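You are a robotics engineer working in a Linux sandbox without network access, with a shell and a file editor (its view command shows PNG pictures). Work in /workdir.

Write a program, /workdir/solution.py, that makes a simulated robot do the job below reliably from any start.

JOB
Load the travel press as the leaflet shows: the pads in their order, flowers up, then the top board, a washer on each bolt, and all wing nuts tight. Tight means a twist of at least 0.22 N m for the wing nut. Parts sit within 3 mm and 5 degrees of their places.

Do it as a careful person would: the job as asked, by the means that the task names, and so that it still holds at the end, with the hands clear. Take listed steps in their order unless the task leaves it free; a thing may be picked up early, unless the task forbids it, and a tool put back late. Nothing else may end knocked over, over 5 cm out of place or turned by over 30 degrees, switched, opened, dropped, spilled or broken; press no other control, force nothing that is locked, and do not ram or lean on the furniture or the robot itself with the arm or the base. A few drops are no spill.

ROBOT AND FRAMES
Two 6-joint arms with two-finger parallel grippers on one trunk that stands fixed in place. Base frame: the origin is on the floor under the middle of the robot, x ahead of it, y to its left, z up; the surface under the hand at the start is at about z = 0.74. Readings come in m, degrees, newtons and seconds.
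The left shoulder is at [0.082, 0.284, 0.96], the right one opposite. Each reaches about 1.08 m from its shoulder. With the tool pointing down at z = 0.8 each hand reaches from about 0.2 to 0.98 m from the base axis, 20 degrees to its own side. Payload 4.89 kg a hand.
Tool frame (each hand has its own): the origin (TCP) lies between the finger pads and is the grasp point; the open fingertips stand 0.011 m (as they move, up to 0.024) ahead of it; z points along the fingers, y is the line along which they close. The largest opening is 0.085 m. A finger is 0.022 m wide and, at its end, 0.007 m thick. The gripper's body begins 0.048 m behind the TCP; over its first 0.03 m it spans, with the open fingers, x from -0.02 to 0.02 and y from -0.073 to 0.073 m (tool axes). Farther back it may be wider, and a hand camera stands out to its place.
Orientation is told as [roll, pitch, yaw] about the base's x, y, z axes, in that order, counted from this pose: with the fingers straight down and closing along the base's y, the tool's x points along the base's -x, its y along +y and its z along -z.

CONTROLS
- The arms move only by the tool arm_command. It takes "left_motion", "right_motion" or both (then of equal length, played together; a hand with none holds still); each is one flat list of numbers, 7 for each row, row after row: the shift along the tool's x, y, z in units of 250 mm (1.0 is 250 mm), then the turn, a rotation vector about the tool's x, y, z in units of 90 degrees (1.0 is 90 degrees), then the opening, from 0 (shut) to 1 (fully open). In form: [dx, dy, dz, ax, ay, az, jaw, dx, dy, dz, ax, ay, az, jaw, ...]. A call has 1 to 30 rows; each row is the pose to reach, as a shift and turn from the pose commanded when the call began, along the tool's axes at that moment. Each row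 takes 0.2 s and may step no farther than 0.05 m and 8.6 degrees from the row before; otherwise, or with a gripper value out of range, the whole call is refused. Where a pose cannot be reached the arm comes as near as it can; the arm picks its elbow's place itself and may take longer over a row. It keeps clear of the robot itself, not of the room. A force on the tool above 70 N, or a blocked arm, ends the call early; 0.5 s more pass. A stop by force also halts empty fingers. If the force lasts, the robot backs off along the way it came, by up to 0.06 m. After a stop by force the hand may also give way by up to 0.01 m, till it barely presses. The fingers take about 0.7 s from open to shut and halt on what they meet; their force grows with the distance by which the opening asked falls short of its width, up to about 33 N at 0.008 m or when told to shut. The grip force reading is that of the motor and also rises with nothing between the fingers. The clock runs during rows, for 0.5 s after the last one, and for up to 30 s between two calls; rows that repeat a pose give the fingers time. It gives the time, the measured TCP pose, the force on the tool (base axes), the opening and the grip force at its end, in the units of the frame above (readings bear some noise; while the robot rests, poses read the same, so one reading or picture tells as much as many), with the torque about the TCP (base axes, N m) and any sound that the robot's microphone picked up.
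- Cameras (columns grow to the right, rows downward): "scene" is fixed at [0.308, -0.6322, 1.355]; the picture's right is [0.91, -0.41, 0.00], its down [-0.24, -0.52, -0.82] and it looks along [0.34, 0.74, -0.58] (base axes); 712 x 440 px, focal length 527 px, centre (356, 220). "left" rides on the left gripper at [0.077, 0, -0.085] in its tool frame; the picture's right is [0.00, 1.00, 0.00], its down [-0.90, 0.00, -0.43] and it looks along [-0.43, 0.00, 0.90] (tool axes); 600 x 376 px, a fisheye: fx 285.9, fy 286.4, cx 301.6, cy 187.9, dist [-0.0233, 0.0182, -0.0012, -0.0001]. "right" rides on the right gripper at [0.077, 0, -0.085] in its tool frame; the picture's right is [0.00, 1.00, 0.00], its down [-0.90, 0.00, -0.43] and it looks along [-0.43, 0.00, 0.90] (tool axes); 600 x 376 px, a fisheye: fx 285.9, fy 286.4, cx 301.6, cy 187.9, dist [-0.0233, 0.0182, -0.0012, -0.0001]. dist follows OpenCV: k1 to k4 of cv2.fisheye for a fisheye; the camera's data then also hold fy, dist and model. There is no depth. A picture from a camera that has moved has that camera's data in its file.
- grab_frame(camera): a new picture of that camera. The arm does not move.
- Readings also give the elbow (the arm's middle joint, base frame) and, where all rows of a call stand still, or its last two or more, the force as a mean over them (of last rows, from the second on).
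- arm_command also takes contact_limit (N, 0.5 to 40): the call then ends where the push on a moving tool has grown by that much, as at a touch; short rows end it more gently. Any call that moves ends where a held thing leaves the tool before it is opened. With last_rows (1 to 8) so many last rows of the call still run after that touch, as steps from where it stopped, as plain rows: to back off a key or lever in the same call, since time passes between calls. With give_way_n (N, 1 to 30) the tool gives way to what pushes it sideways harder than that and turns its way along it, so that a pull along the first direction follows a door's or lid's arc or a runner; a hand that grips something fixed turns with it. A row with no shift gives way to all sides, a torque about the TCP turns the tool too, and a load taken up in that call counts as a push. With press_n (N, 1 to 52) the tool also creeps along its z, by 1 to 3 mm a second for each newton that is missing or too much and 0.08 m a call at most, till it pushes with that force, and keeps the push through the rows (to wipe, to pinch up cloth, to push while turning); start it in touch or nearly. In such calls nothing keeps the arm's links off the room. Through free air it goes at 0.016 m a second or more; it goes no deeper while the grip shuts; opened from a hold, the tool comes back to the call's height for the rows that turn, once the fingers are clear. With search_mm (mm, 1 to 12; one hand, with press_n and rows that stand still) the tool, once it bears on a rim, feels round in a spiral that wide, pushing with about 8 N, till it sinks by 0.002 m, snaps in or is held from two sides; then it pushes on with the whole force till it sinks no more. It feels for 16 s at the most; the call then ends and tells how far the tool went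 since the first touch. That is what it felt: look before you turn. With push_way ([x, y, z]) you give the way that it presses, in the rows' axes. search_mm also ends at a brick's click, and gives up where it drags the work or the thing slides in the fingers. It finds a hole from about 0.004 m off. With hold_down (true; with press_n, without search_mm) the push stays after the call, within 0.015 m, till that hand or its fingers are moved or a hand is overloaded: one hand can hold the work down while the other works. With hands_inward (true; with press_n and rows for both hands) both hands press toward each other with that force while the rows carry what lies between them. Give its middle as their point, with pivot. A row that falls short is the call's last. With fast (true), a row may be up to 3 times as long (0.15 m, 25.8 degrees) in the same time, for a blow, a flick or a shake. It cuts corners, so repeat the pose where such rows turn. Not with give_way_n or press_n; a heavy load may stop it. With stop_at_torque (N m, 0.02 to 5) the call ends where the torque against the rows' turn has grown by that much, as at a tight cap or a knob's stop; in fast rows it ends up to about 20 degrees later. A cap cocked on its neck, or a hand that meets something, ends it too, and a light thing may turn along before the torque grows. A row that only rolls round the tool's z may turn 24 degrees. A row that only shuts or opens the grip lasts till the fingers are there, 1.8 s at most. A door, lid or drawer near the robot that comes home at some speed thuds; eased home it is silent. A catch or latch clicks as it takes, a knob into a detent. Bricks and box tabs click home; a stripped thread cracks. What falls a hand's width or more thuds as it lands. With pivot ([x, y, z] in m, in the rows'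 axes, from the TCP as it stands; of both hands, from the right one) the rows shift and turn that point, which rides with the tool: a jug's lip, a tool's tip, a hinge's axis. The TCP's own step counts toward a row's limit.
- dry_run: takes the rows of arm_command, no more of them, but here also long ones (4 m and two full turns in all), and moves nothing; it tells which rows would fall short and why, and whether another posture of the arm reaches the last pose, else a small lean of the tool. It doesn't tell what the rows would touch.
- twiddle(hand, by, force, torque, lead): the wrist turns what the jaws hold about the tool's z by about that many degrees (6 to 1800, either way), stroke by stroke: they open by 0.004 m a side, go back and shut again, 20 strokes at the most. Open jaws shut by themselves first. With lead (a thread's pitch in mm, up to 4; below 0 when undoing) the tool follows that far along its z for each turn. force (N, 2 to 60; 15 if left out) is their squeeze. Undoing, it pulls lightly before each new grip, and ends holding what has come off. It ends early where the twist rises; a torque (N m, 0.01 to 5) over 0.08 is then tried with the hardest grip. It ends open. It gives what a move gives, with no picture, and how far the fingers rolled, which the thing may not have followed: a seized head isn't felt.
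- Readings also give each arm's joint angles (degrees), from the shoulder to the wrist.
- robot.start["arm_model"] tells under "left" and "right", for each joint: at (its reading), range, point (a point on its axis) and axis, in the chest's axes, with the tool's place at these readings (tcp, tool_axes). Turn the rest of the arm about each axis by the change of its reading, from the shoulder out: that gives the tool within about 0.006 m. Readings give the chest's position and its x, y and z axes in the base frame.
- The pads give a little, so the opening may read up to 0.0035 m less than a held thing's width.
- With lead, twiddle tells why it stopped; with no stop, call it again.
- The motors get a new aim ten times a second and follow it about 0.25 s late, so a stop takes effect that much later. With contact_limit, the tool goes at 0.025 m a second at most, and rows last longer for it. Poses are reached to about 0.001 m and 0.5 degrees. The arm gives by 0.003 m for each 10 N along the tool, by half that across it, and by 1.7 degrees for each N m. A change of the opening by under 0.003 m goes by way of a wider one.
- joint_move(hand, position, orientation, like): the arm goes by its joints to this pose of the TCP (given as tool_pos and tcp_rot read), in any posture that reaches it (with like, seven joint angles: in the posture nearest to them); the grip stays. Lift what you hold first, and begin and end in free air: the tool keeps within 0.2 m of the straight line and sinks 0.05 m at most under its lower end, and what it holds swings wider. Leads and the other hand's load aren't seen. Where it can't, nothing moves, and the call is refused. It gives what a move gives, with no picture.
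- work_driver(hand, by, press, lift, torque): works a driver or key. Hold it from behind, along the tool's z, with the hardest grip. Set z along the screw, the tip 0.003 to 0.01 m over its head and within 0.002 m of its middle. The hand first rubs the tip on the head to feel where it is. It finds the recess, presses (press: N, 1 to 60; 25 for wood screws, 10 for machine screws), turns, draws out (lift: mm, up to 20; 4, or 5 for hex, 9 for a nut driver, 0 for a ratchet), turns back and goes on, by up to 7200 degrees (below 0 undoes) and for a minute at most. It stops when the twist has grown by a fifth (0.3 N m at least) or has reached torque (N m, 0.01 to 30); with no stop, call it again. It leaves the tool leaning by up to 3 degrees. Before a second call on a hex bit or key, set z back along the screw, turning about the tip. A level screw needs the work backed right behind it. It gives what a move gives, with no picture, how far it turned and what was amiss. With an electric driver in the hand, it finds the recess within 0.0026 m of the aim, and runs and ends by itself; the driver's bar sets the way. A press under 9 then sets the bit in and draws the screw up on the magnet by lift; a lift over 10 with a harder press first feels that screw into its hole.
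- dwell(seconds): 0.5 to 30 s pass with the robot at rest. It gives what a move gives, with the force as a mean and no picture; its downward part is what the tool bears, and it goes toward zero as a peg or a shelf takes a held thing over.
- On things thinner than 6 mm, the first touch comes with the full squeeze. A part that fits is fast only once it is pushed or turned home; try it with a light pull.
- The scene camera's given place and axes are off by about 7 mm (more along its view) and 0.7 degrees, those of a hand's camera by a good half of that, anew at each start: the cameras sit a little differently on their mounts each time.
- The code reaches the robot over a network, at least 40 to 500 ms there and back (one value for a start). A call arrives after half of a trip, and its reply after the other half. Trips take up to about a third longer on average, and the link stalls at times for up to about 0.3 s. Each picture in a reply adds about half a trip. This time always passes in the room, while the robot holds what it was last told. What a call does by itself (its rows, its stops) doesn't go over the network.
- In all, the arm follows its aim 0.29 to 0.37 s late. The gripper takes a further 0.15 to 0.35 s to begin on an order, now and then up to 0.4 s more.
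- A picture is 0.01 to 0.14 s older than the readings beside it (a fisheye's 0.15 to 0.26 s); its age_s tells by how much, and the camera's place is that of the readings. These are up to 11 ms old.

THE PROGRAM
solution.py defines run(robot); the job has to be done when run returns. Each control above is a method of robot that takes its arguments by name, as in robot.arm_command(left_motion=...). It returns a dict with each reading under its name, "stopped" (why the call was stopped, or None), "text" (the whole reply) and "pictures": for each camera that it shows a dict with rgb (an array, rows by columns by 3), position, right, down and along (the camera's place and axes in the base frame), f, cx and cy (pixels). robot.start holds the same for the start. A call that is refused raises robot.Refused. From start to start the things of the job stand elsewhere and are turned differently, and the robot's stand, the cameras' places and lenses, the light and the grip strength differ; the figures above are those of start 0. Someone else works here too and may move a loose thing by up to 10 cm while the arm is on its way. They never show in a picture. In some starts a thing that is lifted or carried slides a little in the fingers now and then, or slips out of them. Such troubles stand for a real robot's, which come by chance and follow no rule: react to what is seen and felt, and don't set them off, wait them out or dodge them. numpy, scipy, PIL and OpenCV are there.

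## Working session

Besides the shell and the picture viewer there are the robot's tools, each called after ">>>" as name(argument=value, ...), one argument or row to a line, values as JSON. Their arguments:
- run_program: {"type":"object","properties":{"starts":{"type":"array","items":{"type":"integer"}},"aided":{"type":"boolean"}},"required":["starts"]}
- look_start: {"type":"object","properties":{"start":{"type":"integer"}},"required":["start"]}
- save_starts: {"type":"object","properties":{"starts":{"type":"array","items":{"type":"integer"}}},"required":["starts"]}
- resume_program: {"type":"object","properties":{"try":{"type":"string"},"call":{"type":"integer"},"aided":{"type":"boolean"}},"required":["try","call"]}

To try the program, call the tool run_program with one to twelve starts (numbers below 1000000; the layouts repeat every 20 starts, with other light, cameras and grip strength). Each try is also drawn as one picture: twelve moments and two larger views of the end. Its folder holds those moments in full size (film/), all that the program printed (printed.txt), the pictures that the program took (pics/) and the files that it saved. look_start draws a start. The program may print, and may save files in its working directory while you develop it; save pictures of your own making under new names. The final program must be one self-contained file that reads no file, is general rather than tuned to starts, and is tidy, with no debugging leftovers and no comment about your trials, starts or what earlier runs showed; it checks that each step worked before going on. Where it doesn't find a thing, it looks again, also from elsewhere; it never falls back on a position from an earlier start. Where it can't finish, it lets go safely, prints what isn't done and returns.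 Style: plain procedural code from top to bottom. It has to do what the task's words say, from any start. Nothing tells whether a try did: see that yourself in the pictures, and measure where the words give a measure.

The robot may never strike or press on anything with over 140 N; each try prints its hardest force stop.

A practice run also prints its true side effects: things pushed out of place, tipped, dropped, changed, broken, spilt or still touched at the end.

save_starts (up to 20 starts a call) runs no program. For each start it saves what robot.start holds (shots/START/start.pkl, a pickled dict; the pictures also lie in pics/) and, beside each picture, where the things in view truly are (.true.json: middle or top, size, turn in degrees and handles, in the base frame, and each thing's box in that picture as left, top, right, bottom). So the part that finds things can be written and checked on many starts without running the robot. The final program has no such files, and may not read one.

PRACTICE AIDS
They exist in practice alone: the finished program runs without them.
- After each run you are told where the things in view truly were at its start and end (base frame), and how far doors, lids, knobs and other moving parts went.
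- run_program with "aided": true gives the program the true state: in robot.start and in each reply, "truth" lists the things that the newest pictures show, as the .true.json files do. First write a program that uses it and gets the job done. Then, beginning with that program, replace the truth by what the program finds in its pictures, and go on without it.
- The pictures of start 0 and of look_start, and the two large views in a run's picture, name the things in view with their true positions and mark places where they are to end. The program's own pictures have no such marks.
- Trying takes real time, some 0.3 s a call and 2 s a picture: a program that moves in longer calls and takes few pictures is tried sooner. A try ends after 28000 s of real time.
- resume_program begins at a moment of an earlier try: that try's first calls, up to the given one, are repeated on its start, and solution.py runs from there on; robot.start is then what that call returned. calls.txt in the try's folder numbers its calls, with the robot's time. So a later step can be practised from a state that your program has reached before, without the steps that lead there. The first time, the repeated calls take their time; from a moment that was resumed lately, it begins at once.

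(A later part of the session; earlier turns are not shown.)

```bash
cd /workdir && ls && wc -l src/*.py && cat x_probe.py
```

```text
back.py
cam0.py
creep.py
creep2.py
drift.py
e1.py
e2.py
e3.py
e30.py
e31.py
e4.py
e40.py
e41.py
e42.py
e43.py
e44.py
e45.py
e46.py
e5.py
e6.py
ed.py
ends.py
holds.py
jit.py
jumps.py
lg.sh
lib0.py
m.py
mk.py
mkdrop.py
mkprobe.py
mock.py
mont.py
mt.py
off.py
padyaw.py
pecks.py
pics
probes.py
runs
seat.py
seats.py
shots
slips.py
solution.py
src
src_020
src_023
src_024
src_030
start0
t1.py
t10.py
t11.py
t12.py
t13.py
t14.py
t15.py
t16.py
t17.py
t18.py
t19.py
t2.py
t3.py
t4.py
t5.py
t6.py
t7.py
t8.py
t9.py
t_nut.py
t_pads.py
t_survey.py
tight.py
tints.pkl
tr.py
v
x_break.py
x_drop.py
x_pinch.py
x_probe.py
x_second.py
  163 src/a_head.py
  262 src/b_move.py
  134 src/c_cam.py
  229 src/d_find.py
  134 src/e_room.py
  166 src/f_survey.py
  195 src/g_pads.py
  467 src/h_parts.py
   63 src/y_run.py
   66 src/z_dev.py
 1879 total
MODES={(0.6726, 0.2997, 1.083, 0.5327, -0.1757, 1.0963): ('lie-BBCEGSAAB', 112, b'\x80\x04\x95\xea\x07\x00\x00\x00\x00\x00\x00}\x94(\x8c\x04step\x94K\x02\x8c\x03kit\x94}\x94(\x8c\x05level\x94G?\xe7\xf7\xce\xd9\x16\x87+\x8c\x06sheets\x94}\x94(\x8c\x05green\x94\x8c\x16numpy._core.multiarray\x94\x8c\x0c_reconstruct\x94\x93\x94\x8c\x05numpy\x94\x8c\x07ndarray\x94\x93\x94K\x00\x85\x94C\x01b\x94\x87\x94R\x94(K\x01K\x03\x85\x94h\x0b\x8c\x05dtype\x94\x93\x94\x8c\x02f8\x94\x89\x88\x87\x94R\x94(K\x03\x8c\x01<\x94NNNJ\xff\xff\xff\xffJ\xff\xff\xff\xffK\x00t\x94b\x89C\x18\xe9\x9d\x82\xbe\xb4t\xe2?4\xfc\xd23\x1f/\xd3?\x19\xd2t\x0cj\x8e\x07@\x94t\x94bG?\x9c\xac\x081&\xe9y\x86\x94\x8c\x06yellow\x94h\nh\rK\x00\x85\x94h\x0f\x87\x94R\x94(K\x01K\x03\x85\x94h\x17\x89C\x18\xcf\xb5\x93V_\xde\xda?MvC\xba\xa8\x19\xdd?!\xa8\x8aR\xd0\x02\x10\xc0\x94t\x94bG?\x9c\xac\x081&\xe9y\x86\x94\x8c\x04pink\x94h\nh\rK\x00\x85\x94h\x0f\x87\x94R\x94(K\x01K\x03\x85\x94h\x17\x89C\x18\xad\xac=\x86\x8dt\xe2?\n\xd0\x8d\xff\xde\x1a\xdd?}]\x08\x1dw\x16\x01@\x94t\x94bG?\x9c\xac\x081&\xe9y\x86\x94\x8c\x04blue\x94h\nh\rK\x00\x85\x94h\x0f\x87\x94R\x94(K\x01K\x03\x85\x94h\x17\x89C\x18v~\xa3S~\xdd\xda?\xe2\x83\x81b\xb1/\xd3?Y\xa2\x94uy\x80\xff\xbf\x94t\x94bG?\x9c\xac\x081&\xe9y\x86\x94\x8c\x05white\x94h\nh\rK\x00\x85\x94h\x0f\x87\x94R\x94(K\x01K\x03\x85\x94h\x17\x89C\x18\xd8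)\x80\xfe\x9eu\xe2?\xf5\xbd\xa0\\\xfd\x8d\xcb\xbf\xd0\xfc\x9c\n,\x07\x10@\x94t\x94bG?\x9c\xac\x081&\xe9y\x86\x94\x8c\x03top\x94h\nh\rK\x00\x85\x94h\x0f\x87\x94R\x94(K\x01K\x03\x85\x94h\x17\x89C\x18,\xfaTi\xb5<\xe2?\x03\x05\x95\xedNg\xac\xbf\x84\xc0\xaa+Z\xf3\x9b\xbf\x94t\x94bG?\x84z\xe1G\xae\x14{\x86\x94u\x8c\x06stands\x94}\x94(h\x07h\x11h\x1dh h%h(h-h0h5h8u\x8c\x06strips\x94]\x94(h\nh\rK\x00\x85\x94h\x0f\x87\x94R\x94(K\x01K\x03\x85\x94h\x17\x89C\x18C\xaa\x11\x02\x9c\xab\xdc?x(\xbc\xffD\xfb\xb5\xbf\xa8\xc6K7\x89A\xe8?\x94t\x94bh\nh\rK\x00\x85\x94h\x0f\x87\x94R\x94(K\x01K\x03\x85\x94h\x17\x89C\x18>\x07\x7f\xc7\x9a^\xdc?\xf6\xf9)\xb3\xdcc\x96\xbf\x81\x95C\x8bl\xe7\xe7?\x94t\x94bh\nh\rK\x00\x85\x94h\x0f\x87\x94R\x94(K\x01K\x03\x85\x94h\x17\x89C\x18\xd61\x97\\oh\xdc?\x170Z\xe1\xd4R\xc3\xbf\x81\x95C\x8bl\xe7\xe7?\x94t\x94bh\nh\rK\x00\x85\x94h\x0f\x87\x94R\x94(K\x01K\x03\x85\x94h\x17\x89C\x18\xcc\ro\xde\xe2\xae\xdc?\xbb\xa0\x97\xeb\xab\xf6\xcb\xbf\xa8\xc6K7\x89A\xe8?\x94t\x94be\x8c\x07washers\x94]\x94(hKhQhWh]e\x8c\x04nuts\x94]\x94(h\nh\rK\x00\x85\x94h\x0f\x87\x94R\x94(K\x01K\x03\x85\x94h\x17\x89C\x18\xaflw\x13Q\x16\xe1?\x94\x0c\x89H\xec\x1c\xd4\xbf\x7fj\xbct\x93\x18\xe8?\x94t\x94bh\nh\rK\x00\x85\x94h\x0f\x87\x94R\x94(K\x01K\x03\x85\x94h\x17\x89C\x18q\xcb0\xf6\x08\x02\xd6?f\xb7\x959\xc2\xd8\x95?\x7fj\xbct\x93\x18\xe8?\x94t\x94bh\nh\rK\x00\x85\x94h\x0f\x87\x94R\x94(K\x01K\x03\x85\x94h\x17\x89C\x18\x02r\x1a\xa6\x8b\x17\xe0?\xaf\r\xeehZ\xad\xce\xbf\x7fj\xbct\x93\x18\xe8?\x94t\x94bh\nh\rK\x00\x85\x94h\x0f\x87\x94R\x94(K\x01K\x03\x85\x94h\x17\x89C\x18\xf2`t\x81u\xe9\xd5?\xec\xf0%Y\xd2\xbb\xbb?\x7fj\xbct\x93\x18\xe8?\x94t\x94be\x8c\x05stack\x94G?\x8e\xb8Q\xeb\x85\x1e\xb8\x8c\x04laid\x94]\x94\x8c\x08washered\x94]\x94\x8c\x04snug\x94]\x94\x8c\x05tried\x94]\x94\x8c\x03mat\x94h\nh\rK\x00\x85\x94h\x0f\x87\x94R\x94(K\x01K\x03\x85\x94h\x17\x89C\x18O\xffmZ\xda\x16\xe0?\x95\xf1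,,\xe6\xbb\xbe?\x9f\xae\x95}0\x9d\x93?\x94t\x94b\x8c\x05press\x94h\nh\rK\x00\x85\x94h\x0f\x87\x94R\x94(K\x01K\x03\x85\x94h\x17\x89C\x18\xa4\x01\xcc\xa5\x0c\x10\xe0?t0\xe4\xe3\x81\xa5\xbe?l\xf8e\xa3\xe31\x95?\x94t\x94bu\x8c\x04arms\x94}\x94(\x8c\x04left\x94}\x94(\x8c\x04pose\x94h\nh\rK\x00\x85\x94h\x0f\x87\x94R\x94(K\x01K\x03\x85\x94h\x17\x89C\x18\xa1`W\xc2W\xe8\xdf?\xb8(\x96\xef\xb2\t\xd0?F\xe0"\x1e\tb\xec?\x94t\x94bh\nh\rK\x00\x85\x94h\x0f\x87\x94R\x94(K\x01K\x03K\x03\x86\x94h\x17\x89CH\xfd\xff\xff\xff\xff\xff\xcf\xbf\x14\xbfHG\xdd\xe8\xee\xbfT\xcd\x9e^\x14&\xb1\xbfX&,t=\xdb\xed\xbf\x93\x06\x93\xc1}\x90\xd0?\x02\x00\x00\x00\x00\x00\xd0\xbf\x8c\x06\x93\xc1}\x90\xd0?\x1b\x03\x8e\xf94ck<\x0f\xbfHG\xdd\xe8\xee\xbf\x94t\x94b\x86\x94\x8c\x03jaw\x94G?\xb5\xc2\x8f\\(\xf5\xc3\x8c\x05doubt\x94h\nh\rK\x00\x85\x94h\x0f\x87\x94R\x94(K\x01K\x03\x85\x94h\x17\x89C\x18\x00\x00\x00\x00\x00\x00\x00\x00\x00\x00\x00\x00\x00\x00\x00\x00\x00\x00\x00\x00\x00\x00\x00\x00\x94t\x94b\x8c\x04lens\x94h\nh\rK\x00\x85\x94h\x0f\x87\x94R\x94(K\x01K\x06\x85\x94h\x17\x89C0\x01\xdc\xe9\xd9g\xf1{?\x87\x03e\x92\x1f\x19f?V\x1d\t\x996Vi\xbf\x14\xb9C\x0f\x0b\xda\xc7\xbfb\xea\x13`\xa4B\x88\xbf\xcd\xf3\xber\xec`\xe1\xbf\x94t\x94b\x8c\x04load\x94N\x8c\x08way back\x94]\x94\x8c\x07bracing\x94\x89u\x8c\x05right\x94}\x94(h\x98h\nh\rK\x00\x85\x94h\x0f\x87\x94R\x94(K\x01K\x03\x85\x94h\x17\x89C\x18q=\n\xd7\xa3p\xdd?\xa4p=\n\xd7\xa3\xe0\xbf+\x87\x16\xd9\xce\xf7\xef?\x94t\x94bh\nh\rK\x00\x85\x94h\x0f\x87\x94R\x94(K\x01K\x03K\x03\x86\x94h\x17\x89CH\xfe\xff\xff\xff\xff\xff\xef\xbf\xf0\x13~\xd4\x95\xe2\xb5<\x18a\xb9\xad\xaeO\xa0<\xee\x13~\xd4\x95\xe2\xb5\xbc\xff\xff\xff\xff\xff\xff\xef?$\x81\xc8\x0b\xc6d\x83<\x18a\xb9\xad\xaeO\xa0<)\x81\xc8\x0b\xc6d\x83\xbc\xf8\xff\xff\xff\xff\xff\xef\xbf\x94t\x94b\x86\x94h\xa6G?\xb5\xc2\x8f\\(\xf5\xc3h\xa7h\nh\rK\x00\x85\x94h\x0f\x87\x94R\x94(K\x01K\x03\x85\x94h\x17\x89C\x18\x00\x00\x00\x00\x00\x00\x00\x00\x00\x00\x00\x00\x00\x00\x00\x00\x00\x00\x00\x00\x00\x00\x00\x00\x94t\x94bh\xaeh\nh\rK\x00\x85\x94h\x0f\x87\x94R\x94(K\x01K\x06\x85\x94h\x17\x89C0Qk\x14\xba\x95\x91k\xbf\x84:\x9cb\x1f*_\xbf\xa8\x08G\xe5\xb3\xf3v?\xb5\x94w\xa5\xb0\x8a\x8a\xbf\x19\xf7y\x8a\xce\xea\xd3?E\x9d\x15o\xc2w\x9b?\x94t\x94bh\xb5Nh\xb6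]\x94h\xb8\x89uu\x8c\x04time\x94G@Y`\x00\x00\x00\x00\x00\x8c\x05calls\x94K<u.'), (0.4892, 0.2735, 1.0854, 0.5709, -0.2932, 1.0282): ('lie-BCEGSAAB', 113, b'\x80\x04\x95\xea\x07\x00\x00\x00\x00\x00\x00}\x94(\x8c\x04step\x94K\x02\x8c\x03kit\x94}\x94(\x8c\x05level\x94G?\xe7\xf7\xce\xd9\x16\x87+\x8c\x06sheets\x94}\x94(\x8c\x05green\x94\x8c\x16numpy._core.multiarray\x94\x8c\x0c_reconstruct\x94\x93\x94\x8c\x05numpy\x94\x8c\x07ndarray\x94\x93\x94K\x00\x85\x94C\x01b\x94\x87\x94R\x94(K\x01K\x03\x85\x94h\x0b\x8c\x05dtype\x94\x93\x94\x8c\x02f8\x94\x89\x88\x87\x94R\x94(K\x03\x8c\x01<\x94NNNJ\xff\xff\xff\xffJ\xff\xff\xff\xffK\x00t\x94b\x89C\x18\xcd\x89rMs\xd4\xe3?)\x00\x0fA\x97\x12\xd1?\x03\xc1\xebU\xac\x1aH@\x94t\x94bG?\x9c\xac\x081&\xe9y\x86\x94\x8c\x06yellow\x94h\nh\rK\x00\x85\x94h\x0f\x87\x94R\x94(K\x01K\x03\x85\x94h\x17\x89C\x18\xf2oJZ\xd2\x93\xd9?\x8aO\x06\xd3\xf4\xf0\xd0?}\x9f\xd6\xcdn}D@\x94t\x94bG?\x9c\xac\x081&\xe9y\x86\x94\x8c\x04pink\x94h\nh\rK\x00\x85\x94h\x0f\x87\x94R\x94(K\x01K\x03\x85\x94h\x17\x89C\x18\r\xd02\x19OW\xe0?\xc9\xf3~.\n\n\xd8?w{\x95\x1aouG@\x94t\x94bG?\x9c\xac\x081&\xe9y\x86\x94\x8c\x04blue\x94h\nh\rK\x00\x85\x94h\x0f\x87\x94R\x94(K\x01K\x03\x85\x94h\x17\x89C\x18\xcb\xc3\xab\xf4AD\xe0?\xb8\\\xc3\xd3\xe9\xe7\xc3?N\x1f\xafZ\x19\x9aE@\x94t\x94bG?\x9c\xac\x081&\xe9y\x86\x94\x8c\x05white\x94h\nh\rK\x00\x85\x94h\x0f\x87\x94R\x94(K\x01K\x03\x85\x94h\x17\x89C\x188\xd9\xc6\xd3i\x7f\xef?]\r^\xa6\xef\xe5\xb8\xbf\xb7TcO\xca\x87H@\x94t\x94bG?\x9c\xac\x081&\xe9y\x86\x94\x8c\x03top\x94h\nh\rK\x00\x85\x94h\x0f\x87\x94R\x94(K\x01K\x03\x85\x94h\x17\x89C\x18\x96\xa4\x04|%\xba\xeb?\x9d\x0f[\xbdD\xe6\x85?*\x8b\xaf4\xc2\x88F@\x94t\x94bG?\x84z\xe1G\xae\x14{\x86\x94u\x8c\x06stands\x94}\x94(h\x07h\x11h\x1dh h%h(h-h0h5h8u\x8c\x06strips\x94]\x94(h\nh\rK\x00\x85\x94h\x0f\x87\x94R\x94(K\x01K\x03\x85\x94h\x17\x89C\x18Q\xe7\x10\xf4\xec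 \xe8?K\xd8\xd8\x9b](\xac\xbf\x81\x95C\x8bl\xe7\xe7?\x94t\x94bh\nh\rK\x00\x85\x94h\x0f\x87\x94R\x94(K\x01K\x03\x85\x94h\x17\x89C\x18RV\x92\xf8\xb1\xb0\xe9?*\xe4\xf7\xf1V\x92\xba\xbf\x81\x95C\x8bl\xe7\xe7?\x94t\x94bh\nh\rK\x00\x85\x94h\x0f\x87\x94R\x94(K\x01K\x03\x85\x94h\x17\x89C\x18F\xdfL\xa0\x8a\xa6\xec?\x02v\xc2K\xeax\xc8\xbf\xa8\xc6K7\x89A\xe8?\x94t\x94bh\nh\rK\x00\x85\x94h\x0f\x87\x94R\x94(K\x01K\x03\x85\x94h\x17\x89C\x187\xcb\x80\xe3[*\xeb?\xc0\x8b~\xc9\x90\x87\xc2\xbf\xa8\xc6K7\x89A\xe8?\x94t\x94be\x8c\x07washers\x94]\x94(hKhQhWh]e\x8c\x04nuts\x94]\x94(h\nh\rK\x00\x85\x94h\x0f\x87\x94R\x94(K\x01K\x03\x85\x94h\x17\x89C\x18E\x1a0x\xc1\xb2\xec?\xfc\xc1 \x97\x1dt\xd3\xbf\x7fj\xbct\x93\x18\xe8?\x94t\x94bh\nh\rK\x00\x85\x94h\x0f\x87\x94R\x94(K\x01K\x03\x85\x94h\x17\x89C\x18W\x84\nb\xa2\xcc\xed?\x9c\xed^\xee\r2\xcd\xbf\x7fj\xbct\x93\x18\xe8?\x94t\x94bh\nh\rK\x00\x85\x94h\x0f\x87\x94R\x94(K\x01K\x03\x85\x94h\x17\x89C\x18\xa2\x12\xf7\x00\xf9!\xf0?\x92H\xee\xbc\x89_\xcb\xbf\x7fj\xbct\x93\x18\xe8?\x94t\x94bh\nh\rK\x00\x85\x94h\x0f\x87\x94R\x94(K\x01K\x03\x85\x94h\x17\x89C\x18\xad\x07R\xe5P\xed\xe7?\x10\xbe\xeaB\xef\x8b\xca\xbf\x7fj\xbct\x93\x18\xe8?\x94t\x94be\x8c\x05stack\x94G?\x8e\xb8Q\xeb\x85\x1e\xb8\x8c\x04laid\x94]\x94\x8c\x08washered\x94]\x94\x8c\x04snug\x94]\x94\x8c\x05tried\x94]\x94\x8c\x03mat\x94h\nh\rK\x00\x85\x94h\x0f\x87\x94R\x94(K\x01K\x03\x85\x94h\x17\x89C\x18\x05\'\xdf\xae\xd6<\xe6?\x86\x14\xd6\xa37%\xb6?/c\xb78d\x86F@\x94t\x94b\x8c\x05press\x94h\nh\rK\x00\x85\x94h\x0f\x87\x94R\x94(K\x01K\x03\x85\x94h\x17\x89C\x18>\x88De\x898\xe6?\xf3\xf1I\xea\xfb\n\xb6?\xfc\xacH\xa9\xa3\x89F@\x94t\x94bu\x8c\x04arms\x94}\x94(\x8c\x04left\x94}\x94(\x8c\x04pose\x94h\nh\rK\x00\x85\x94h\x0f\x87\x94R\x94(K\x01K\x03\x85\x94h\x17\x89C\x18\x7f\x86\xe1\xffD@\xe4?\xfe\x92ihw%\xc6?F\xe0"\x1e\tb\xec?\x94t\x94bh\nh\rK\x00\x85\x94h\x0f\x87\x94R\x94(K\x01K\x03K\x03\x86\x94h\x17\x89CH\x04\x00\x00\x00\x00\x00\xd0\xbf\x13\xbfHG\xdd\xe8\xee\xbfS\xcd\x9e^\x14&\xb1\xbfZ&,t=\xdb\xed\xbf\x8d\x06\x93\xc1}\x90\xd0?\x02\x00\x00\x00\x00\x00\xd0\xbf\x8f\x06\x93\xc1}\x90\xd0?\x9f\xa0\x19\xf0\xd5\x12\x99<\x14\xbfHG\xdd\xe8\xee\xbf\x94t\x94b\x86\x94\x8c\x03jaw\x94G?\xb5\xc2\x8f\\(\xf5\xc3\x8c\x05doubt\x94h\nh\rK\x00\x85\x94h\x0f\x87\x94R\x94(K\x01K\x03\x85\x94h\x17\x89C\x18\x00\x00\x00\x00\x00\x00\x00\x00\x00\x00\x00\x00\x00\x00\x00\x00\x00\x00\x00\x00\x00\x00\x00\x00\x94t\x94b\x8c\x04lens\x94h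\nh\rK\x00\x85\x94h\x0f\x87\x94R\x94(K\x01K\x06\x85\x94h\x17\x89C03=\xb6\x89n\xc6Z\xbfg9\xb6=c~i\xbf\xc8Hq}<\xd9k\xbf\x8f\xcf\x05\xa9\xb8\x96\xe1\xbf\xd9\'ZIu\xc2\x94\xbfq;\xad2\x18\xc9\xdc\xbf\x94t\x94b\x8c\x04load\x94N\x8c\x08way back\x94]\x94\x8c\x07bracing\x94\x89u\x8c\x05right\x94}\x94(h\x98h\nh\rK\x00\x85\x94h\x0f\x87\x94R\x94(K\x01K\x03\x85\x94h\x17\x89C\x18q=\n\xd7\xa3p\xdd?\xa4p=\n\xd7\xa3\xe0\xbf+\x87\x16\xd9\xce\xf7\xef?\x94t\x94bh\nh\rK\x00\x85\x94h\x0f\x87\x94R\x94(K\x01K\x03K\x03\x86\x94h\x17\x89CH\x01\x00\x00\x00\x00\x00\xf0\xbf\xe8n\xe1\x8a\xa8\xe2\xbd<\xb3\xff.\xc7\x00\x00\x91\xbc\xf5\x9d\x08@<{\xc2\xbc\x01\x00\x00\x00\x00\x00\xf0?\x91S\x13#u\xcd\x9e\xbce\xdb\xc0\xd7\xd5\x95\x91\xbc\xc9\xb7SAh*\x9e<\xf9\xff\xff\xff\xff\xff\xef\xbf\x94t\x94b\x86\x94h\xa6G?\xb5\xc2\x8f\\(\xf5\xc3h\xa7h\nh\rK\x00\x85\x94h\x0f\x87\x94R\x94(K\x01K\x03\x85\x94h\x17\x89C\x18\x00\x00\x00\x00\x00\x00\x00\x00\x00\x00\x00\x00\x00\x00\x00\x00\x00\x00\x00\x00\x00\x00\x00\x00\x94t\x94bh\xaeh\nh\rK\x00\x85\x94h\x0f\x87\x94R\x94(K\x01K\x06\x85\x94h\x17\x89C0s\xa7\xb0r<ww?m\xda\x1a\x0b\n\x1bn?\xb8\xc0\xcf\xe2\xd6\x12u\xbf\xebm\xee\xad!\x14\xa7\xbf,\xb9\xad\xe0k$\xb0\xbf\xd7\xf4\xbe\xce5\xcd\xd4\xbf\x94t\x94bh\xb5Nh\xb6]\x94h\xb8\x89uu\x8c\x04time\x94G@Z@\x00\x00\x00\x00\x00\x8c\x05calls\x94K<u.')}
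TR = []
_c2 = call
def call(control, **a):
    r = _c2(control, **a)
    if r.get('truth'): TR[:] = [t for t in r['truth'] if 'yaw' in t]
    return r
def true_near(name, p):
    t = min((t for t in TR if name in t['name']), key=lambda t: length(np.array(t['centre']) - p)); return np.array(t['centre']), t['yaw'], t['tilt']
_run = run
def run(robot):
    if robot.start['time_s'] > 50 or min(length(np.array(list(robot.start['left_tool_pos']) + list(robot.start['right_tool_pos'])) - k) for k in MODES) > 0.004: return _run(robot)
    here = np.array(list(robot.start['left_tool_pos']) + list(robot.start['right_tool_pos']))
    mode, seed, st = MODES[min(MODES, key=lambda k: length(here - k))]; st = pickle.loads(st); DEV['rng'] = np.random.default_rng(seed + SEED)
    RESUME.clear(); rig.update(robot.start, robot=robot); kit.update(st['kit'], snug=[]); log('MODE', mode)
    for hand in SIDE: arms[hand] = {"pose": measured(hand), "jaw": OPEN, "doubt": np.zeros(3), "lens": st['arms'][hand]['lens'], "load": None, "way back": [], "bracing": False}
    globals()['p_' + mode.split('-')[0]](*mode.split('-')[1:])
SEED = 0
def jaws(hand, *mm, **o):
    play(hand, [(*arms[hand]['pose'], j / 1000) for j in mm], **o)
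def p_washer(variants):
    hand = 'right'; w = locate_part('washers', see_washer, 0.5)
    pose = grip_at(w[0], 0, 0, w[0][2] - 0.004, 0.024); pick_up(hand, pose, 0.036, 0.024)
    spot = free_spots(hand)[0] + UP * 0.001
    travel(hand, upright(spot + UP * 0.025, 0)); release(hand); shift(hand, UP * 0.02)
    for lean, off, roll, deeper, to in ((35, 0, 0, 0, 21), (45, 0, 0, 0, 0), (10, 3, 0, 0, 21), (20, 3, 0, 1, 22.5), (55, 0, 0, 1, 21), (0, 0, 0, 0, 21), (0, 2, 0, 0, 21), (0, 11, 3, 0, 21), (30, -2, 0, 0, 0)):
        spot, _, tilt = true_near('washer', spot)
        rot = ry(lean) @ rx(roll) @ DOWN; pose = spot + [off / 1000, 0, -0.0005] - rot @ [-0.011, 0, 0.024], rot
        move(hand, *raised(pose, 0.008), 0.032, step=0.01); centre(hand, pose[0]); sink(hand, 0.012, 0.0012); z = measured(hand)[0][2] - pose[0][2]
        if deeper: shift(hand, -UP * 0.001 * deeper)
        jaws(hand, 28, to, to)
        o1, f1, z1 = opening(hand), rig[hand + '_force'][2], measured(hand)[0][2] - pose[0][2]
        shift(hand, UP * 0.012, step=0.003); o2 = opening(hand); g2 = rig[hand + '_gripper_force']; t2 = true_near('washer', spot); o3 = None
        if t2[0][2] > spot[2] + 0.005:
            shift(hand, [0.02, 0, 0]); shift(hand, [-0.02, 0, 0]); move(hand, raised(pose, 0.003)[0], step=0.005); jaws(hand, 0); o3 = opening(hand)
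        print(lean, off, roll, deeper, to, 'touch', round(z, 4), 'shut', o1, f1, round(z1, 4), 'lifted', o2, g2, t2, 'full squeeze', o3)
        jaws(hand, 32); shift(hand, UP * 0.008)
def p_nut(variants):
    for _ in range(6):
        nut = locate_part('nuts', see_nut, 0.38)
        if tilt_of(nut[1]) > 50: break
    hand = hands_for(nut[0])[0]; stand_nut(nut)
    about = kit['nuts'].pop(0)
    for v in variants:
        score, nut = see_nut(look_round(about, 0.16), about); about = nut[0]; floor = floor_under(nut); wings = bearing(nut[1][:, 1])
        tips = outer(nut, [0, 0, 0.005]) - UP * abs(nut[1][2, 1]) * NUT_SPAN / 2
        size = dict(A=15, B=15, C=15, D=0, E=25, F=40, G=25)[v]
        for lean, flip in itertools.product((size, -size), (90, -90)):
            pose = grip_at(tips, wings + flip, lean, floor + 0.0005, NUT_SPAN); within = relative(pose, nut)
            if abs(np.degrees(np.arctan2(within[1][0, 2], -within[1][2, 2]))) < tilt_of(nut[1]) + 3 and allowed(hand, way_to(hand, pose)): break
        come_down(hand, pose, 0.049, True)
        if v in 'ADF': jaws(hand, 0)
        if v in 'BE': jaws(hand, 45, 41, 37, 34, 34)
        if v in 'CG': shift(hand, -UP * 0.003, step=0.002); jaws(hand, 0)
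        o1, f1 = opening(hand), rig[hand + '_force'][2]; low = arms[hand]['pose']
        shift(hand, UP * 0.02, step=0.005); o2 = opening(hand); t2 = true_near('nut', about)
        print(v, round(score, 2), 'tilt', round(tilt_of(nut[1])), 'roll', round(np.degrees(np.arcsin(nut[1][2, 1]))), 'shut', o1, f1, 'lifted', o2, t2)
        move(hand, raised(pose, 0.002)[0], step=0.005) if o2 > 0.036 else None
        jaws(hand, 55); shift(hand, UP * 0.03)
_play = play
def play(hand, rows, **o):
    if arms[hand]['load'] and DEV.get('left') is not None and not o:
        n = DEV['left']
        if len(rows) < n:
            DEV['left'] -= len(rows)
        else:
            DEV['left'] = None; _play(hand, rows[:n]); load = arms[hand]['load']; arms[hand]['load'] = None; p, rot = arms[hand]['pose']; log('DROP', p)
            if load < 0.01: move(hand, jaw=0.012); move(hand, p - rot[:, 2] * 0.035, step=0.018)
            else: move(hand, jaw=load + 0.01)
            arms[hand]['load'] = load; move(hand, jaw=0.0)
    return _play(hand, rows, **o)
def p_drop(*plan):
    plan = dict((a[0], int(a[1:])) for a in plan)
    for name in PAD_ORDER + ['top']:
        DEV['left'] = plan.get(name[0])
        reason = attempt(lay_pad, name, tries=4) if name != 'top' else attempt(lay_top, tries=4)
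        if reason: print('FAILED', name, reason); break
        plan.pop(name[0], 0)
        if not plan: break

def p_wdrop(n):
    rng = DEV['rng']
    for k in range(int(n)):
        try:
            hand, within = take_washer((1, 1))
        except Mishap as m:
            print('MISHAP', m)
            for h in SIDE: let_go(h)
            kit['washers'].insert(0, true_near('washer', DEV['last'])[0]); continue
        print('holding', within)
        p = arms[hand]['pose'][0] + [rng.uniform(-0.02, 0.02), rng.choice([-1, 1]) * rng.uniform(0.008, 0.025), -0.015]
        move(hand, p); release(hand); shift(hand, UP * 0.02); t = true_near('washer', p); print('dropped', t); DEV['last'] = t[0]
        kit['washers'].insert(0, t[0])
def p_ndrop(n):
    rng = DEV['rng']
    for k in range(int(n)):
        try:
            hand, within = take_nut()
        except Mishap as m:
            print('MISHAP', m)
            for h in SIDE: withdraw(h)
            kit.update(washers=[], nuts=[]); continue
        print('holding', within)
        p = free_spots(hand)[int(rng.integers(0, 60))] + UP * 0.07
        travel(hand, (p, rz(rng.uniform(-60, 60)) @ ry(rng.uniform(25, 45)) @ DOWN)); release(hand); shift(hand, UP * 0.02); t = true_near('nut', p); print('dropped', t)
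        kit['nuts'].insert(0, t[0])
def p_lie(variants):
    about = min(kit['nuts'], key=lambda s: min(length(s[:2] - t) for t in ([.534, -.325], [.74, -.213])))
    kit['nuts'] = [s for s in kit['nuts'] if length(s - about) > 0.04]; kit['sheets'].pop('white'); hand = 'right'; moved = True
    for v in variants:
        if moved:
            score, nut = see_nut(look_round(about, 0.16), about); about = nut[0]; floor = floor_under(nut); wings = bearing(nut[1][:, 1])
        t0 = true_near('nut', about)
        tips = outer(nut, [0, 0, 0.005]) - UP * abs(nut[1][2, 1]) * NUT_SPAN / 2
        size = dict(A=15, B=15, C=15, R=15, D=0, E=25, F=40, G=40, S=15)[v]
        for lean, flip in itertools.product((size, -size), (90, -90)):
            pose = grip_at(tips, wings + flip, lean, floor + 0.0005, NUT_SPAN); within = relative(pose, nut)
            if abs(np.degrees(np.arctan2(within[1][0, 2], -within[1][2, 2]))) < tilt_of(nut[1]) + 3 and allowed(hand, way_to(hand, pose)): break
        come_down(hand, pose, 0.049, True)
        if v in 'ADF': jaws(hand, 0)
        if v in 'BEG': jaws(hand, 34.5, 34.5)
        if v in 'C': jaws(hand, 36, 36)
        if v in 'S': jaws(hand, 34.5, 34.5); jaws(hand, 0)
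        o1, f1, g = opening(hand), rig[hand + '_force'][2], rig[hand + '_gripper_force']; low = arms[hand]['pose']
        shift(hand, UP * 0.02, step=0.005); o2 = opening(hand); t2 = true_near('nut', about)
        print(v, round(score, 2), 'tilt', round(tilt_of(nut[1])), 'roll', round(np.degrees(np.arcsin(nut[1][2, 1]))), 'shut', o1, f1, g, 'lifted', o2, t2)
        move(hand, raised(pose, 0.001)[0], step=0.005) if t2[0][2] > t0[0][2] + 0.01 else None
        jaws(hand, 55); shift(hand, UP * 0.03)
        t1 = true_near('nut', about); moved = length(t1[0] - t0[0]) > 0.0012 or abs(t1[1] - t0[1]) > 2 or length((t1[0] - nut[0])[:2]) > 0.0015; about = t1[0]
def start_nut(corner):
    hand, within = take_nut()
    yaw = posture(hand, upright(bolt_top(corner), 0))[2] + 140
    aim = feel_bolt(hand, corner, yaw, nut_edges, within, NUT_HEIGHT)
    across, along = arms[hand]['pose'][1][:, 0] * [1, 1, 0], arms[hand]['pose'][1][:, 1] * [1, 1, 0]
    for ox, oy in ((0, 0), (1.3, 0), (-1.3, 0), (2, 0), (-2, 0), (1.3, 1.3), (-1.3, -1.3), (0, 2), (2.6, 0), (-2.6, 0), (1.6, -1), (-1.6, 1)):
        goal = aim + (across * ox + along * oy) / 1000
        hop(hand, goal); centre(hand, goal); out = []
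        for step in (0, 0, -1, 2, -3, 4, -5, 6):
            if step: shift(hand, across * step * 0.0009 + UP * 0.0003, step=0.001)
            sink(hand, arms[hand]['pose'][0][2] - aim[2] + 0.004, 0.0012)
            P = measured(hand)[0]; out.append(f"{(P - aim) @ across * 1000:.1f},{(P - aim) @ along * 1000:.1f}:{(aim[2] - P[2]) * 1000:.1f}t{true_near('nut', P - UP * .019)[2]}")
            if P[2] < aim[2] - 0.0011: break
        print(ox, oy, *out, '|', true_near('base', P)[:2], [int(true_near(n, P)[1]) for n in PAD_ORDER])
        base = true_near('base', P); b = base[0] + rz(base[1] + 90) @ [.054 * corner[0], .054 * corner[1], 0]
        aim[:2] = b[:2] + np.clip(aim[:2] - b[:2], -0.0008, 0.0008)
```

```bash
cd /workdir && cat src/a_head.py src/b_move.py
```

```text
"""Load the travel press: five pads, the top board, four washers, four tight wing nuts.

Lengths are in metres and angles in degrees. A pose is (position, rotation matrix) in the
base frame; a place is (x, y, yaw) of a thing that lies flat.
"""
import itertools

import cv2
import numpy as np
from scipy.optimize import least_squares
from scipy.spatial.transform import Rotation

# The kit, and the order of the pads on its leaflet.
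PAD_ORDER = ["green", "yellow", "pink", "blue", "white"]
MAT_HALF, MAT_THICK, RAIL_HALF = (0.16, 0.42), 0.009, 0.005
STAND_HALF, STAND_HEIGHT = 0.036, 0.024
PAD_HALF, PAD_SIDE, PAD_THICK = 0.062, 0.0385, 0.004
BOARD_HALF, BASE_THICK, TOP_THICK = 0.07, 0.015, 0.01
HANDLE_HALF, HANDLE_HEIGHT = (0.008, 0.031), 0.022
BOLT_SPAN, BOLT_RADIUS, BOLT_HEIGHT = 0.054, 0.004, 0.056
WASHER_RADIUS, WASHER_HOLE, WASHER_THICK, STRIP_HEIGHT = 0.012, 0.0042, 0.002, 0.008
WASHER_JAW = 2 * WASHER_RADIUS + 0.012
NUT_SPAN, NUT_HEIGHT, NUT_HOLE, PITCH = 0.039, 0.02, 0.0045, 0.00125
BOSS_RADIUS, BOSS_HEIGHT, WING_HALF = 0.0076, 0.009, 0.0019
BOSS_FLAT = 22  # the angle between the wings and a pair of flats on the nut's boss
WING = np.array([(7, 1.5), (12, 4), (19.3, 12.5), (19.3, 17.5), (15.5, 20), (11, 18.5), (6.5, 9)]) / 1000
PRESS_HEIGHT = BASE_THICK + len(PAD_ORDER) * PAD_THICK + TOP_THICK
TIGHT = 0.36  # N m at the wrist: the 0.22 asked for, and a margin for the noise of its reading
CORNERS = [(1, 1), (-1, 1), (1, -1), (-1, -1)]

# The robot.
SIDE = {"left": 1, "right": -1}
OTHER = {"left": "right", "right": "left"}
TABLE_ABOUT = 0.74
UPPER_ARM, FOREARM = 0.425, 0.392
OPEN = 0.085
LENS = np.array([0.077, 0.0, -0.085])
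DOWN = np.diag([-1.0, 1.0, -1.0])
UP = np.array([0.0, 0.0, 1.0])

rig = {}   # the robot and its newest readings
arms = {}  # for each hand: the commanded pose and opening, and its camera's correction
kit = {}   # where the things were last seen


class Mishap(Exception):
    """A step did not work."""


# ---------------------------------------------------------------- geometry

def turned(vector):
    return cv2.Rodrigues(np.radians(np.asarray(vector, float)))[0]


def rx(angle):
    return turned([angle, 0, 0])


def ry(angle):
    return turned([0, angle, 0])


def rz(angle):
    return turned([0, 0, angle])


def turn_of(rot):
    return Rotation.from_matrix(rot).as_rotvec(degrees=True)


def wrap(angle, period=360):
    return (angle + period / 2) % period - period / 2


def length(vectors):
    return np.linalg.norm(vectors, axis=-1)


def unit(vectors):
    return vectors / (length(vectors)[..., None] + 1e-12)


def bearing(vector):
    return np.degrees(np.arctan2(vector[1], vector[0]))


def flat(place, height=0.0):
    """The pose of a place, at a height over the mat."""
    return np.array([place[0], place[1], kit["level"] + height]), rz(place[2])


def outer(pose, points):
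    return pose[0] + np.asarray(points, float) @ pose[1].T


def inner(pose, points):
    return (np.asarray(points, float) - pose[0]) @ pose[1]


def chain(pose, within):
    return outer(pose, within[0]), pose[1] @ within[1]


def relative(pose, other):
    return inner(pose, other[0]), pose[1].T @ other[1]


def inverse(pose):
    return relative(pose, (np.zeros(3), np.eye(3)))


def raised(pose, by):
    return pose[0] + UP * by, pose[1]


def gap_between(pose, other):
    return length(pose[0] - other[0]) + 0.002 * length(turn_of(pose[1].T @ other[1]))


def tilt_of(rot):
    return np.degrees(np.arccos(np.clip(rot[2, 2], -1, 1)))


def polygon(corners, step=0.004):
    """Points along an anticlockwise outline, and its direction at each."""
    corners = np.array([[x, y, 0.0] for x, y in corners])
    points, ways = [], []
    for a, b in zip(corners, np.roll(corners, -1, axis=0)):
        count = max(2, int(length(b - a) / step))
        points += [a + (b - a) * (i + 1) / (count + 1) for i in range(count)]
        ways += [unit(b - a)] * count
    return np.array(points), np.array(ways)


def oblong(x, y, step=0.004):
    return polygon([(x, -y), (x, y), (-x, y), (-x, -y)], step)


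def circle(radius, count=36):
    angles = np.arange(count) * 2 * np.pi / count
    spokes = np.stack([np.cos(angles), np.sin(angles), 0 * angles], axis=1)
    return radius * spokes, np.cross(UP, spokes)


def pad_outline():
    a, b = PAD_HALF, PAD_SIDE
    return polygon([(a, -b), (a, b), (b, a), (-b, a), (-a, b), (-a, -b), (-b, -a), (b, -a)], 0.003)


def placed(pose, outline):
    return outer(pose, outline[0]), outline[1] @ pose[1].T


def joined(outlines):
    return tuple(np.concatenate(part) for part in zip(*outlines))


PAD_EDGE = pad_outline()
BOARD_EDGE = oblong(BOARD_HALF, BOARD_HALF, 0.0025)
WING_EDGE = polygon(WING, 0.0012)


# ---------------------------------------------------------------- the arms

def measured(hand):
    rot = Rotation.from_euler("xyz", rig[hand + "_tcp_rot"], degrees=True).as_matrix()
    return np.array(rig[hand + "_tool_pos"], float), rot @ DOWN


def opening(hand):
    return rig[hand + "_opening"]


def tip(jaw):
    """How far the fingertips stand ahead of the TCP."""
    return float(np.interp(jaw, [0, 0.024, 0.04, 0.06, OPEN], [0.024, 0.024, 0.0227, 0.019, 0.011]))


def gripper_pieces(jaw):
    """Points on the fingers, their links, the palm and the camera, in the tool frame."""
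    def piece(a, b, count):
        across = np.linspace(0, 1, 5)
        rings = np.linspace(a, b, count)
        return np.array([[x * (2 * u - 1), y0 + (y1 - y0) * v, z] for x, y0, y1, z in rings
                         for u in across for v in across if u in (0, 1) or v in (0, 1)])

    y, z = jaw / 2, tip(jaw)
    finger = [piece([0.011, y, y + 0.007, z], [0.011, y, y + 0.007, z - 0.007], 2),
              piece([0.011, y, y + 0.013, z - 0.007], [0.011, y, y + 0.013, z - 0.038], 7),
              piece([0.02, y + 0.002, y + 0.031, z - 0.04], [0.02, 0.005, 0.064 + 0.12 * jaw, z - 0.09], 9)]
    pieces = finger + [points * [1, -1, 1] for points in finger]
    pieces.append(np.concatenate([circle(0.04, 20)[0] - UP * back for back in np.linspace(0.078, 0.2, 8)]))
    pieces.append(piece([0.02, -0.018, 0.018, 0.01], [0.02, -0.018, 0.018, -0.035], 4) + LENS + [0.006, 0, 0])
    return pieces


def shoulder(hand):
    return np.array([0.06, 0.42 * SIDE[hand], 0.0]) + rig["chest position"]


def posture(hand, pose):
    """The arm at a tool pose: its wrist's middle, the forearm's end, its heading, and if it gets there."""
    wrist = pose[0] - 0.242 * pose[1][:, 2]
    span = wrist - shoulder(hand)
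    heading = bearing(span) + SIDE[hand] * np.degrees(np.arcsin(0.134 / max(length(span[:2]), 0.14)))
    across = rz(heading)[:, 1]
    link = np.cross(pose[1][:, 2], across)
    forearm = wrist - 0.1 * unit(link) + 0.127 * SIDE[hand] * across
    possible = (0.22 < length(forearm - shoulder(hand)) < 0.811 and length(link) > 0.3
                and pose[1][:, 0] @ unit(link) < np.cos(np.radians(12)))
    return wrist, forearm, heading, possible


def arm_points(hand, pose):
    """Middles of balls of about 0.06 m radius that cover an arm; the first four cover its hand."""
    wrist, forearm, heading, _ = posture(hand, pose)
    across, span = rz(heading)[:, 1], forearm - shoulder(hand)
    along = min(UPPER_ARM, (UPPER_ARM ** 2 - FOREARM ** 2 + span @ span) / (2 * length(span)))
    elbow = shoulder(hand) + unit(span) * along + np.cross(unit(span), across) * np.sqrt(UPPER_ARM ** 2 - along ** 2)
    return np.concatenate([[outer(pose, LENS * [0.7, 1, 1])], np.linspace(outer(pose, [0, 0, -0.03]), wrist, 5),
                           np.linspace(wrist, forearm, 4), np.linspace(forearm, elbow, 8),
                           np.linspace(elbow, shoulder(hand), 8) - 0.135 * SIDE[hand] * across])


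def reachable(hand, pose):
    wrist, _, _, possible = posture(hand, pose)
    return possible and length((wrist - shoulder(OTHER[hand]))[:2]) > 0.3


def hands_apart(hand, pose, other_pose=None):
    others = arm_points(OTHER[hand], other_pose or arms[OTHER[hand]]["pose"])
    return length(arm_points(hand, pose)[:, None] - others).min()


def call(control, **arguments):
    try:
        reply = getattr(rig["robot"], control)(**arguments)
    except rig["robot"].Refused as refusal:
        raise Mishap(f"{control} was refused: {refusal}")
    rig.update({key: value for key, value in reply.items() if key.startswith(("left_", "right_"))})
    return reply


def numbers_of(start, rows):
    return [float(value) for position, rot, jaw in rows
            for value in (*inner(start, position) / 0.25, *turn_of(start[1].T @ rot) / 90, jaw / OPEN)]


def rows_along(hand, way, step=0.045, turn=8.3):
    """Rows through the (position, rotation, opening) points of a way; None keeps a value."""
    rows = [(*arms[hand]["pose"], arms[hand]["jaw"])]
    for point in way:
        last = rows[-1]
        position, rot, jaw = (old if new is None else new for old, new in zip(last, point))
        swing = turn_of(last[1].T @ rot)
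        count = int(max(1, np.ceil(length(position - last[0]) / step), np.ceil(length(swing) / turn)))
        rows += [(last[0] + (position - last[0]) * share, last[1] @ turned(swing * share), jaw)
                 for share in np.arange(1, count + 1) / count]
    return rows[1:]


def holds(hand):
    """Whether the fingers stand as far apart as their load is wide."""
    return -0.003 < opening(hand) - arms[hand]["load"] < 0.006


def track(hand, rows, reply, pressed):
    """Follow the commanded pose through a call. A stop leaves it in doubt, which later readings mend."""
    arm, start, (position, rot) = arms[hand], arms[hand]["pose"], measured(hand)
    arm["pose"], arm["jaw"] = rows[-1][:2], rows[-1][2]
    if reply["stopped"] and "row's line" in reply["text"]:
        way, axis = unit(rows[-1][0] - start[0]), unit(turn_of(start[1].T @ rows[0][1]).round(6))
        arm["pose"] = (start[0] + way * (way @ (position - start[0])),
                       start[1] @ turned(axis * (axis @ turn_of(start[1].T @ rot))))
        arm["doubt"] = arm["doubt"] + 0.3 * way ** 2
    elif reply["stopped"] or pressed or gap_between(arm["pose"], (position, rot)) > 0.01:
        arm["pose"], arm["doubt"] = (position, rot), np.ones(3)
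    elif length(np.array(rig[hand + "_force"])) < 2.5 and length(rows[-1][0] - start[0]) > 0.002:
        share = arm["doubt"] / (arm["doubt"] + 2)
        arm["pose"] = arm["pose"][0] + share * (position - arm["pose"][0]), arm["pose"][1]
        arm["doubt"] = arm["doubt"] * (1 - share)


def play(hand, rows, **options):
    """Run rows, and tell whether the touch or the twist that was asked for ended them."""
    while rows:
        part, rows = rows[:30], rows[30:]
        reply = call("arm_command", **{hand + "_motion": numbers_of(arms[hand]["pose"], part)}, **options)
        track(hand, part, reply, "press_n" in options)
        stopped = reply["stopped"] or ""
        if arms[hand]["load"] and not holds(hand):
            arms[hand]["load"] = None
            raise Mishap("the part slipped out of the fingers")
        if "left the tool" in stopped:
            done = np.argmin([gap_between(row, arms[hand]["pose"]) for row in part])
            rows = rows_along(hand, part[done:] + rows)
        elif "asked" in stopped:
            return True
        elif stopped:
            raise Mishap(stopped)
        elif "out of reach" in reply["text"] and not rows and gap_between(part[-1], measured(hand)) > 0.006:
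            raise Mishap(f"the {hand} arm fell short")
    return False


def move(hand, position=None, rot=None, jaw=None, step=0.045, turn=8.3, **options):
    return play(hand, rows_along(hand, [(position, rot, jaw)], step, turn), **options)


def shift(hand, by, **options):
    return move(hand, arms[hand]["pose"][0] + by, **options)


def sink(hand, depth, step=0.002, limit=3):
    """Go down till something is touched, and tell whether it was."""
    return shift(hand, -UP * depth, step=step, contact_limit=limit)


def centre(hand, point, axes=(1, 1, 0)):
    """Take out the miss that the joints' friction leaves."""
    for _ in range(3):
        miss = (point - measured(hand)[0]) * axes
        if length(miss) > 0.001:
            shift(hand, 0.7 * miss)


def grasp(hand, width):
    """Shut the fingers on a part of a given width, or with None on whatever is there."""
    move(hand, jaw=0.0)
    arms[hand].update({"load": width or max(opening(hand), 0.005), "way back": []})
    if not holds(hand):
        release(hand)
        raise Mishap("the fingers missed the part")


def release(hand, room=0.01):
    arms[hand]["load"] = None
    move(hand, jaw=min(OPEN, opening(hand) + room))


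def lean_and_yaw(hand, pose):
    """A tool's rotation as a lean from straight down after a yaw that the last joint can give."""
    axis = np.cross(-UP, pose[1][:, 2])
    lean = unit(axis) * np.degrees(np.arctan2(length(axis), -pose[1][2, 2]))
    heading = posture(hand, pose)[2]
    return np.array([*lean, heading + wrap(bearing(-(turned(-lean) @ pose[1])[:, 0]) - heading)])


def way_to(hand, pose, jaw=None, height=0.135, bulge=0.0):
    """A way to a pose: up to a height over the mat, across in a line or a bow, and down with a slow end."""
    start = arms[hand]["pose"]
    ends = [np.array([*position[:2], max(position[2], kit["level"] + height)]) for position in (start[0], pose[0])]
    first, last = lean_and_yaw(hand, start), lean_and_yaw(hand, pose)
    count = int(max(length(ends[1] - ends[0]) / 0.044, length(last - first) / 8)) + 1
    way = [(ends[0], None, None)]
    for share in np.arange(1, count + 1) / count:
        angles = first + (last - first) * share
        position, rot = ends[0] + (ends[1] - ends[0]) * share, turned(angles[:3]) @ rz(angles[3]) @ DOWN
        position += bulge * np.sin(np.pi * share) * unit(np.cross(UP, ends[1] - ends[0]))
        ahead = rz(posture(hand, (position, rot))[2])[:, 0]
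        tries = (position - ahead * back for back in (0, 0.015, 0.03, -0.02, 0.05, -0.04, 0.08))
        way.append((next((spot for spot in tries if reachable(hand, (spot, rot))), position), rot, jaw))
    return way + [(pose[0] + UP * 0.004, None, None), (pose[0] + UP * 0.001, None, None), (*pose, None)]


def allowed(hand, way):
    """Whether the robot itself finds every point of a way in reach, once an idle other hand has made room."""
    rows = rows_along(hand, way, step=0.3, turn=45)
    rows = [rows[int(i)] for i in np.linspace(0, len(rows) - 1, min(len(rows), 30))]
    motion = {hand + "_motion": numbers_of(arms[hand]["pose"], rows)}
    try:
        text = call("dry_run", **motion)["text"]
    except Mishap:
        return False
    if "other arm" in text and make_room(hand, rows, 0.25):
        text = call("dry_run", **motion)["text"]
    return "short" not in text


def rest_pose(hand):
    return np.array([0.46, 0.52 * SIDE[hand], kit["level"] + 0.25]), DOWN


def busy(hand):
    return bool(arms[hand]["load"] or arms[hand]["bracing"])


def steer(hand, pose, jaw=None, height=0.135):
    """Go to a pose, by a detour if the other arm is in the way."""
    def rows_by(more, bulge):
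        return rows_along(hand, way_to(hand, pose, jaw, height + more, bulge), 0.03 if arms[hand]["load"] else 0.045)

    def room(rows):
        return min(0.12, *(hands_apart(hand, row[:2]) for row in rows))

    rows, at_start = rows_by(0, 0), room([arms[hand]["pose"]])
    if room(rows) < at_start - 0.003:
        detours = itertools.starmap(rows_by, itertools.product((0, 0.12, 0.24), (0, 0.08, -0.08, 0.16, -0.16)))
        rows = max([rows] + [each for each in detours if all(reachable(hand, row) for row in each)],
                   key=lambda each: round(room(each), 2))
    if room(rows) < min(0.1, at_start - 0.005):
        raise Mishap(f"the {OTHER[hand]} arm is in the way")
    play(hand, rows)


def make_room(hand, poses, needed=0.17):
    """Send the other hand aside if it is idle and near any of these poses; tells whether it went."""
    def room(pose):
        return min(needed, min(hands_apart(hand, each[:2], pose) for each in poses))

    other = OTHER[hand]
    aside = rest_pose(other)[0] + np.array([(0, 0, 0), (6, 10, 0), (16, 6, 0), (12, 20, 0), (26, 16, 0)]) * [-0.01, 0.01 * SIDE[other], 0]
    pose = max([arms[other]["pose"]] + [(spot, DOWN) for spot in aside if gaps_to_room(spot) > 0.08], key=room)
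    if busy(other) or gap_between(pose, arms[other]["pose"]) < 0.02:
        return False
    steer(other, pose)
    return True


def travel(hand, pose, jaw=None, height=0.135):
    make_room(hand, rows_along(hand, way_to(hand, pose, jaw, height)))
    steer(hand, pose, jaw, height)
```

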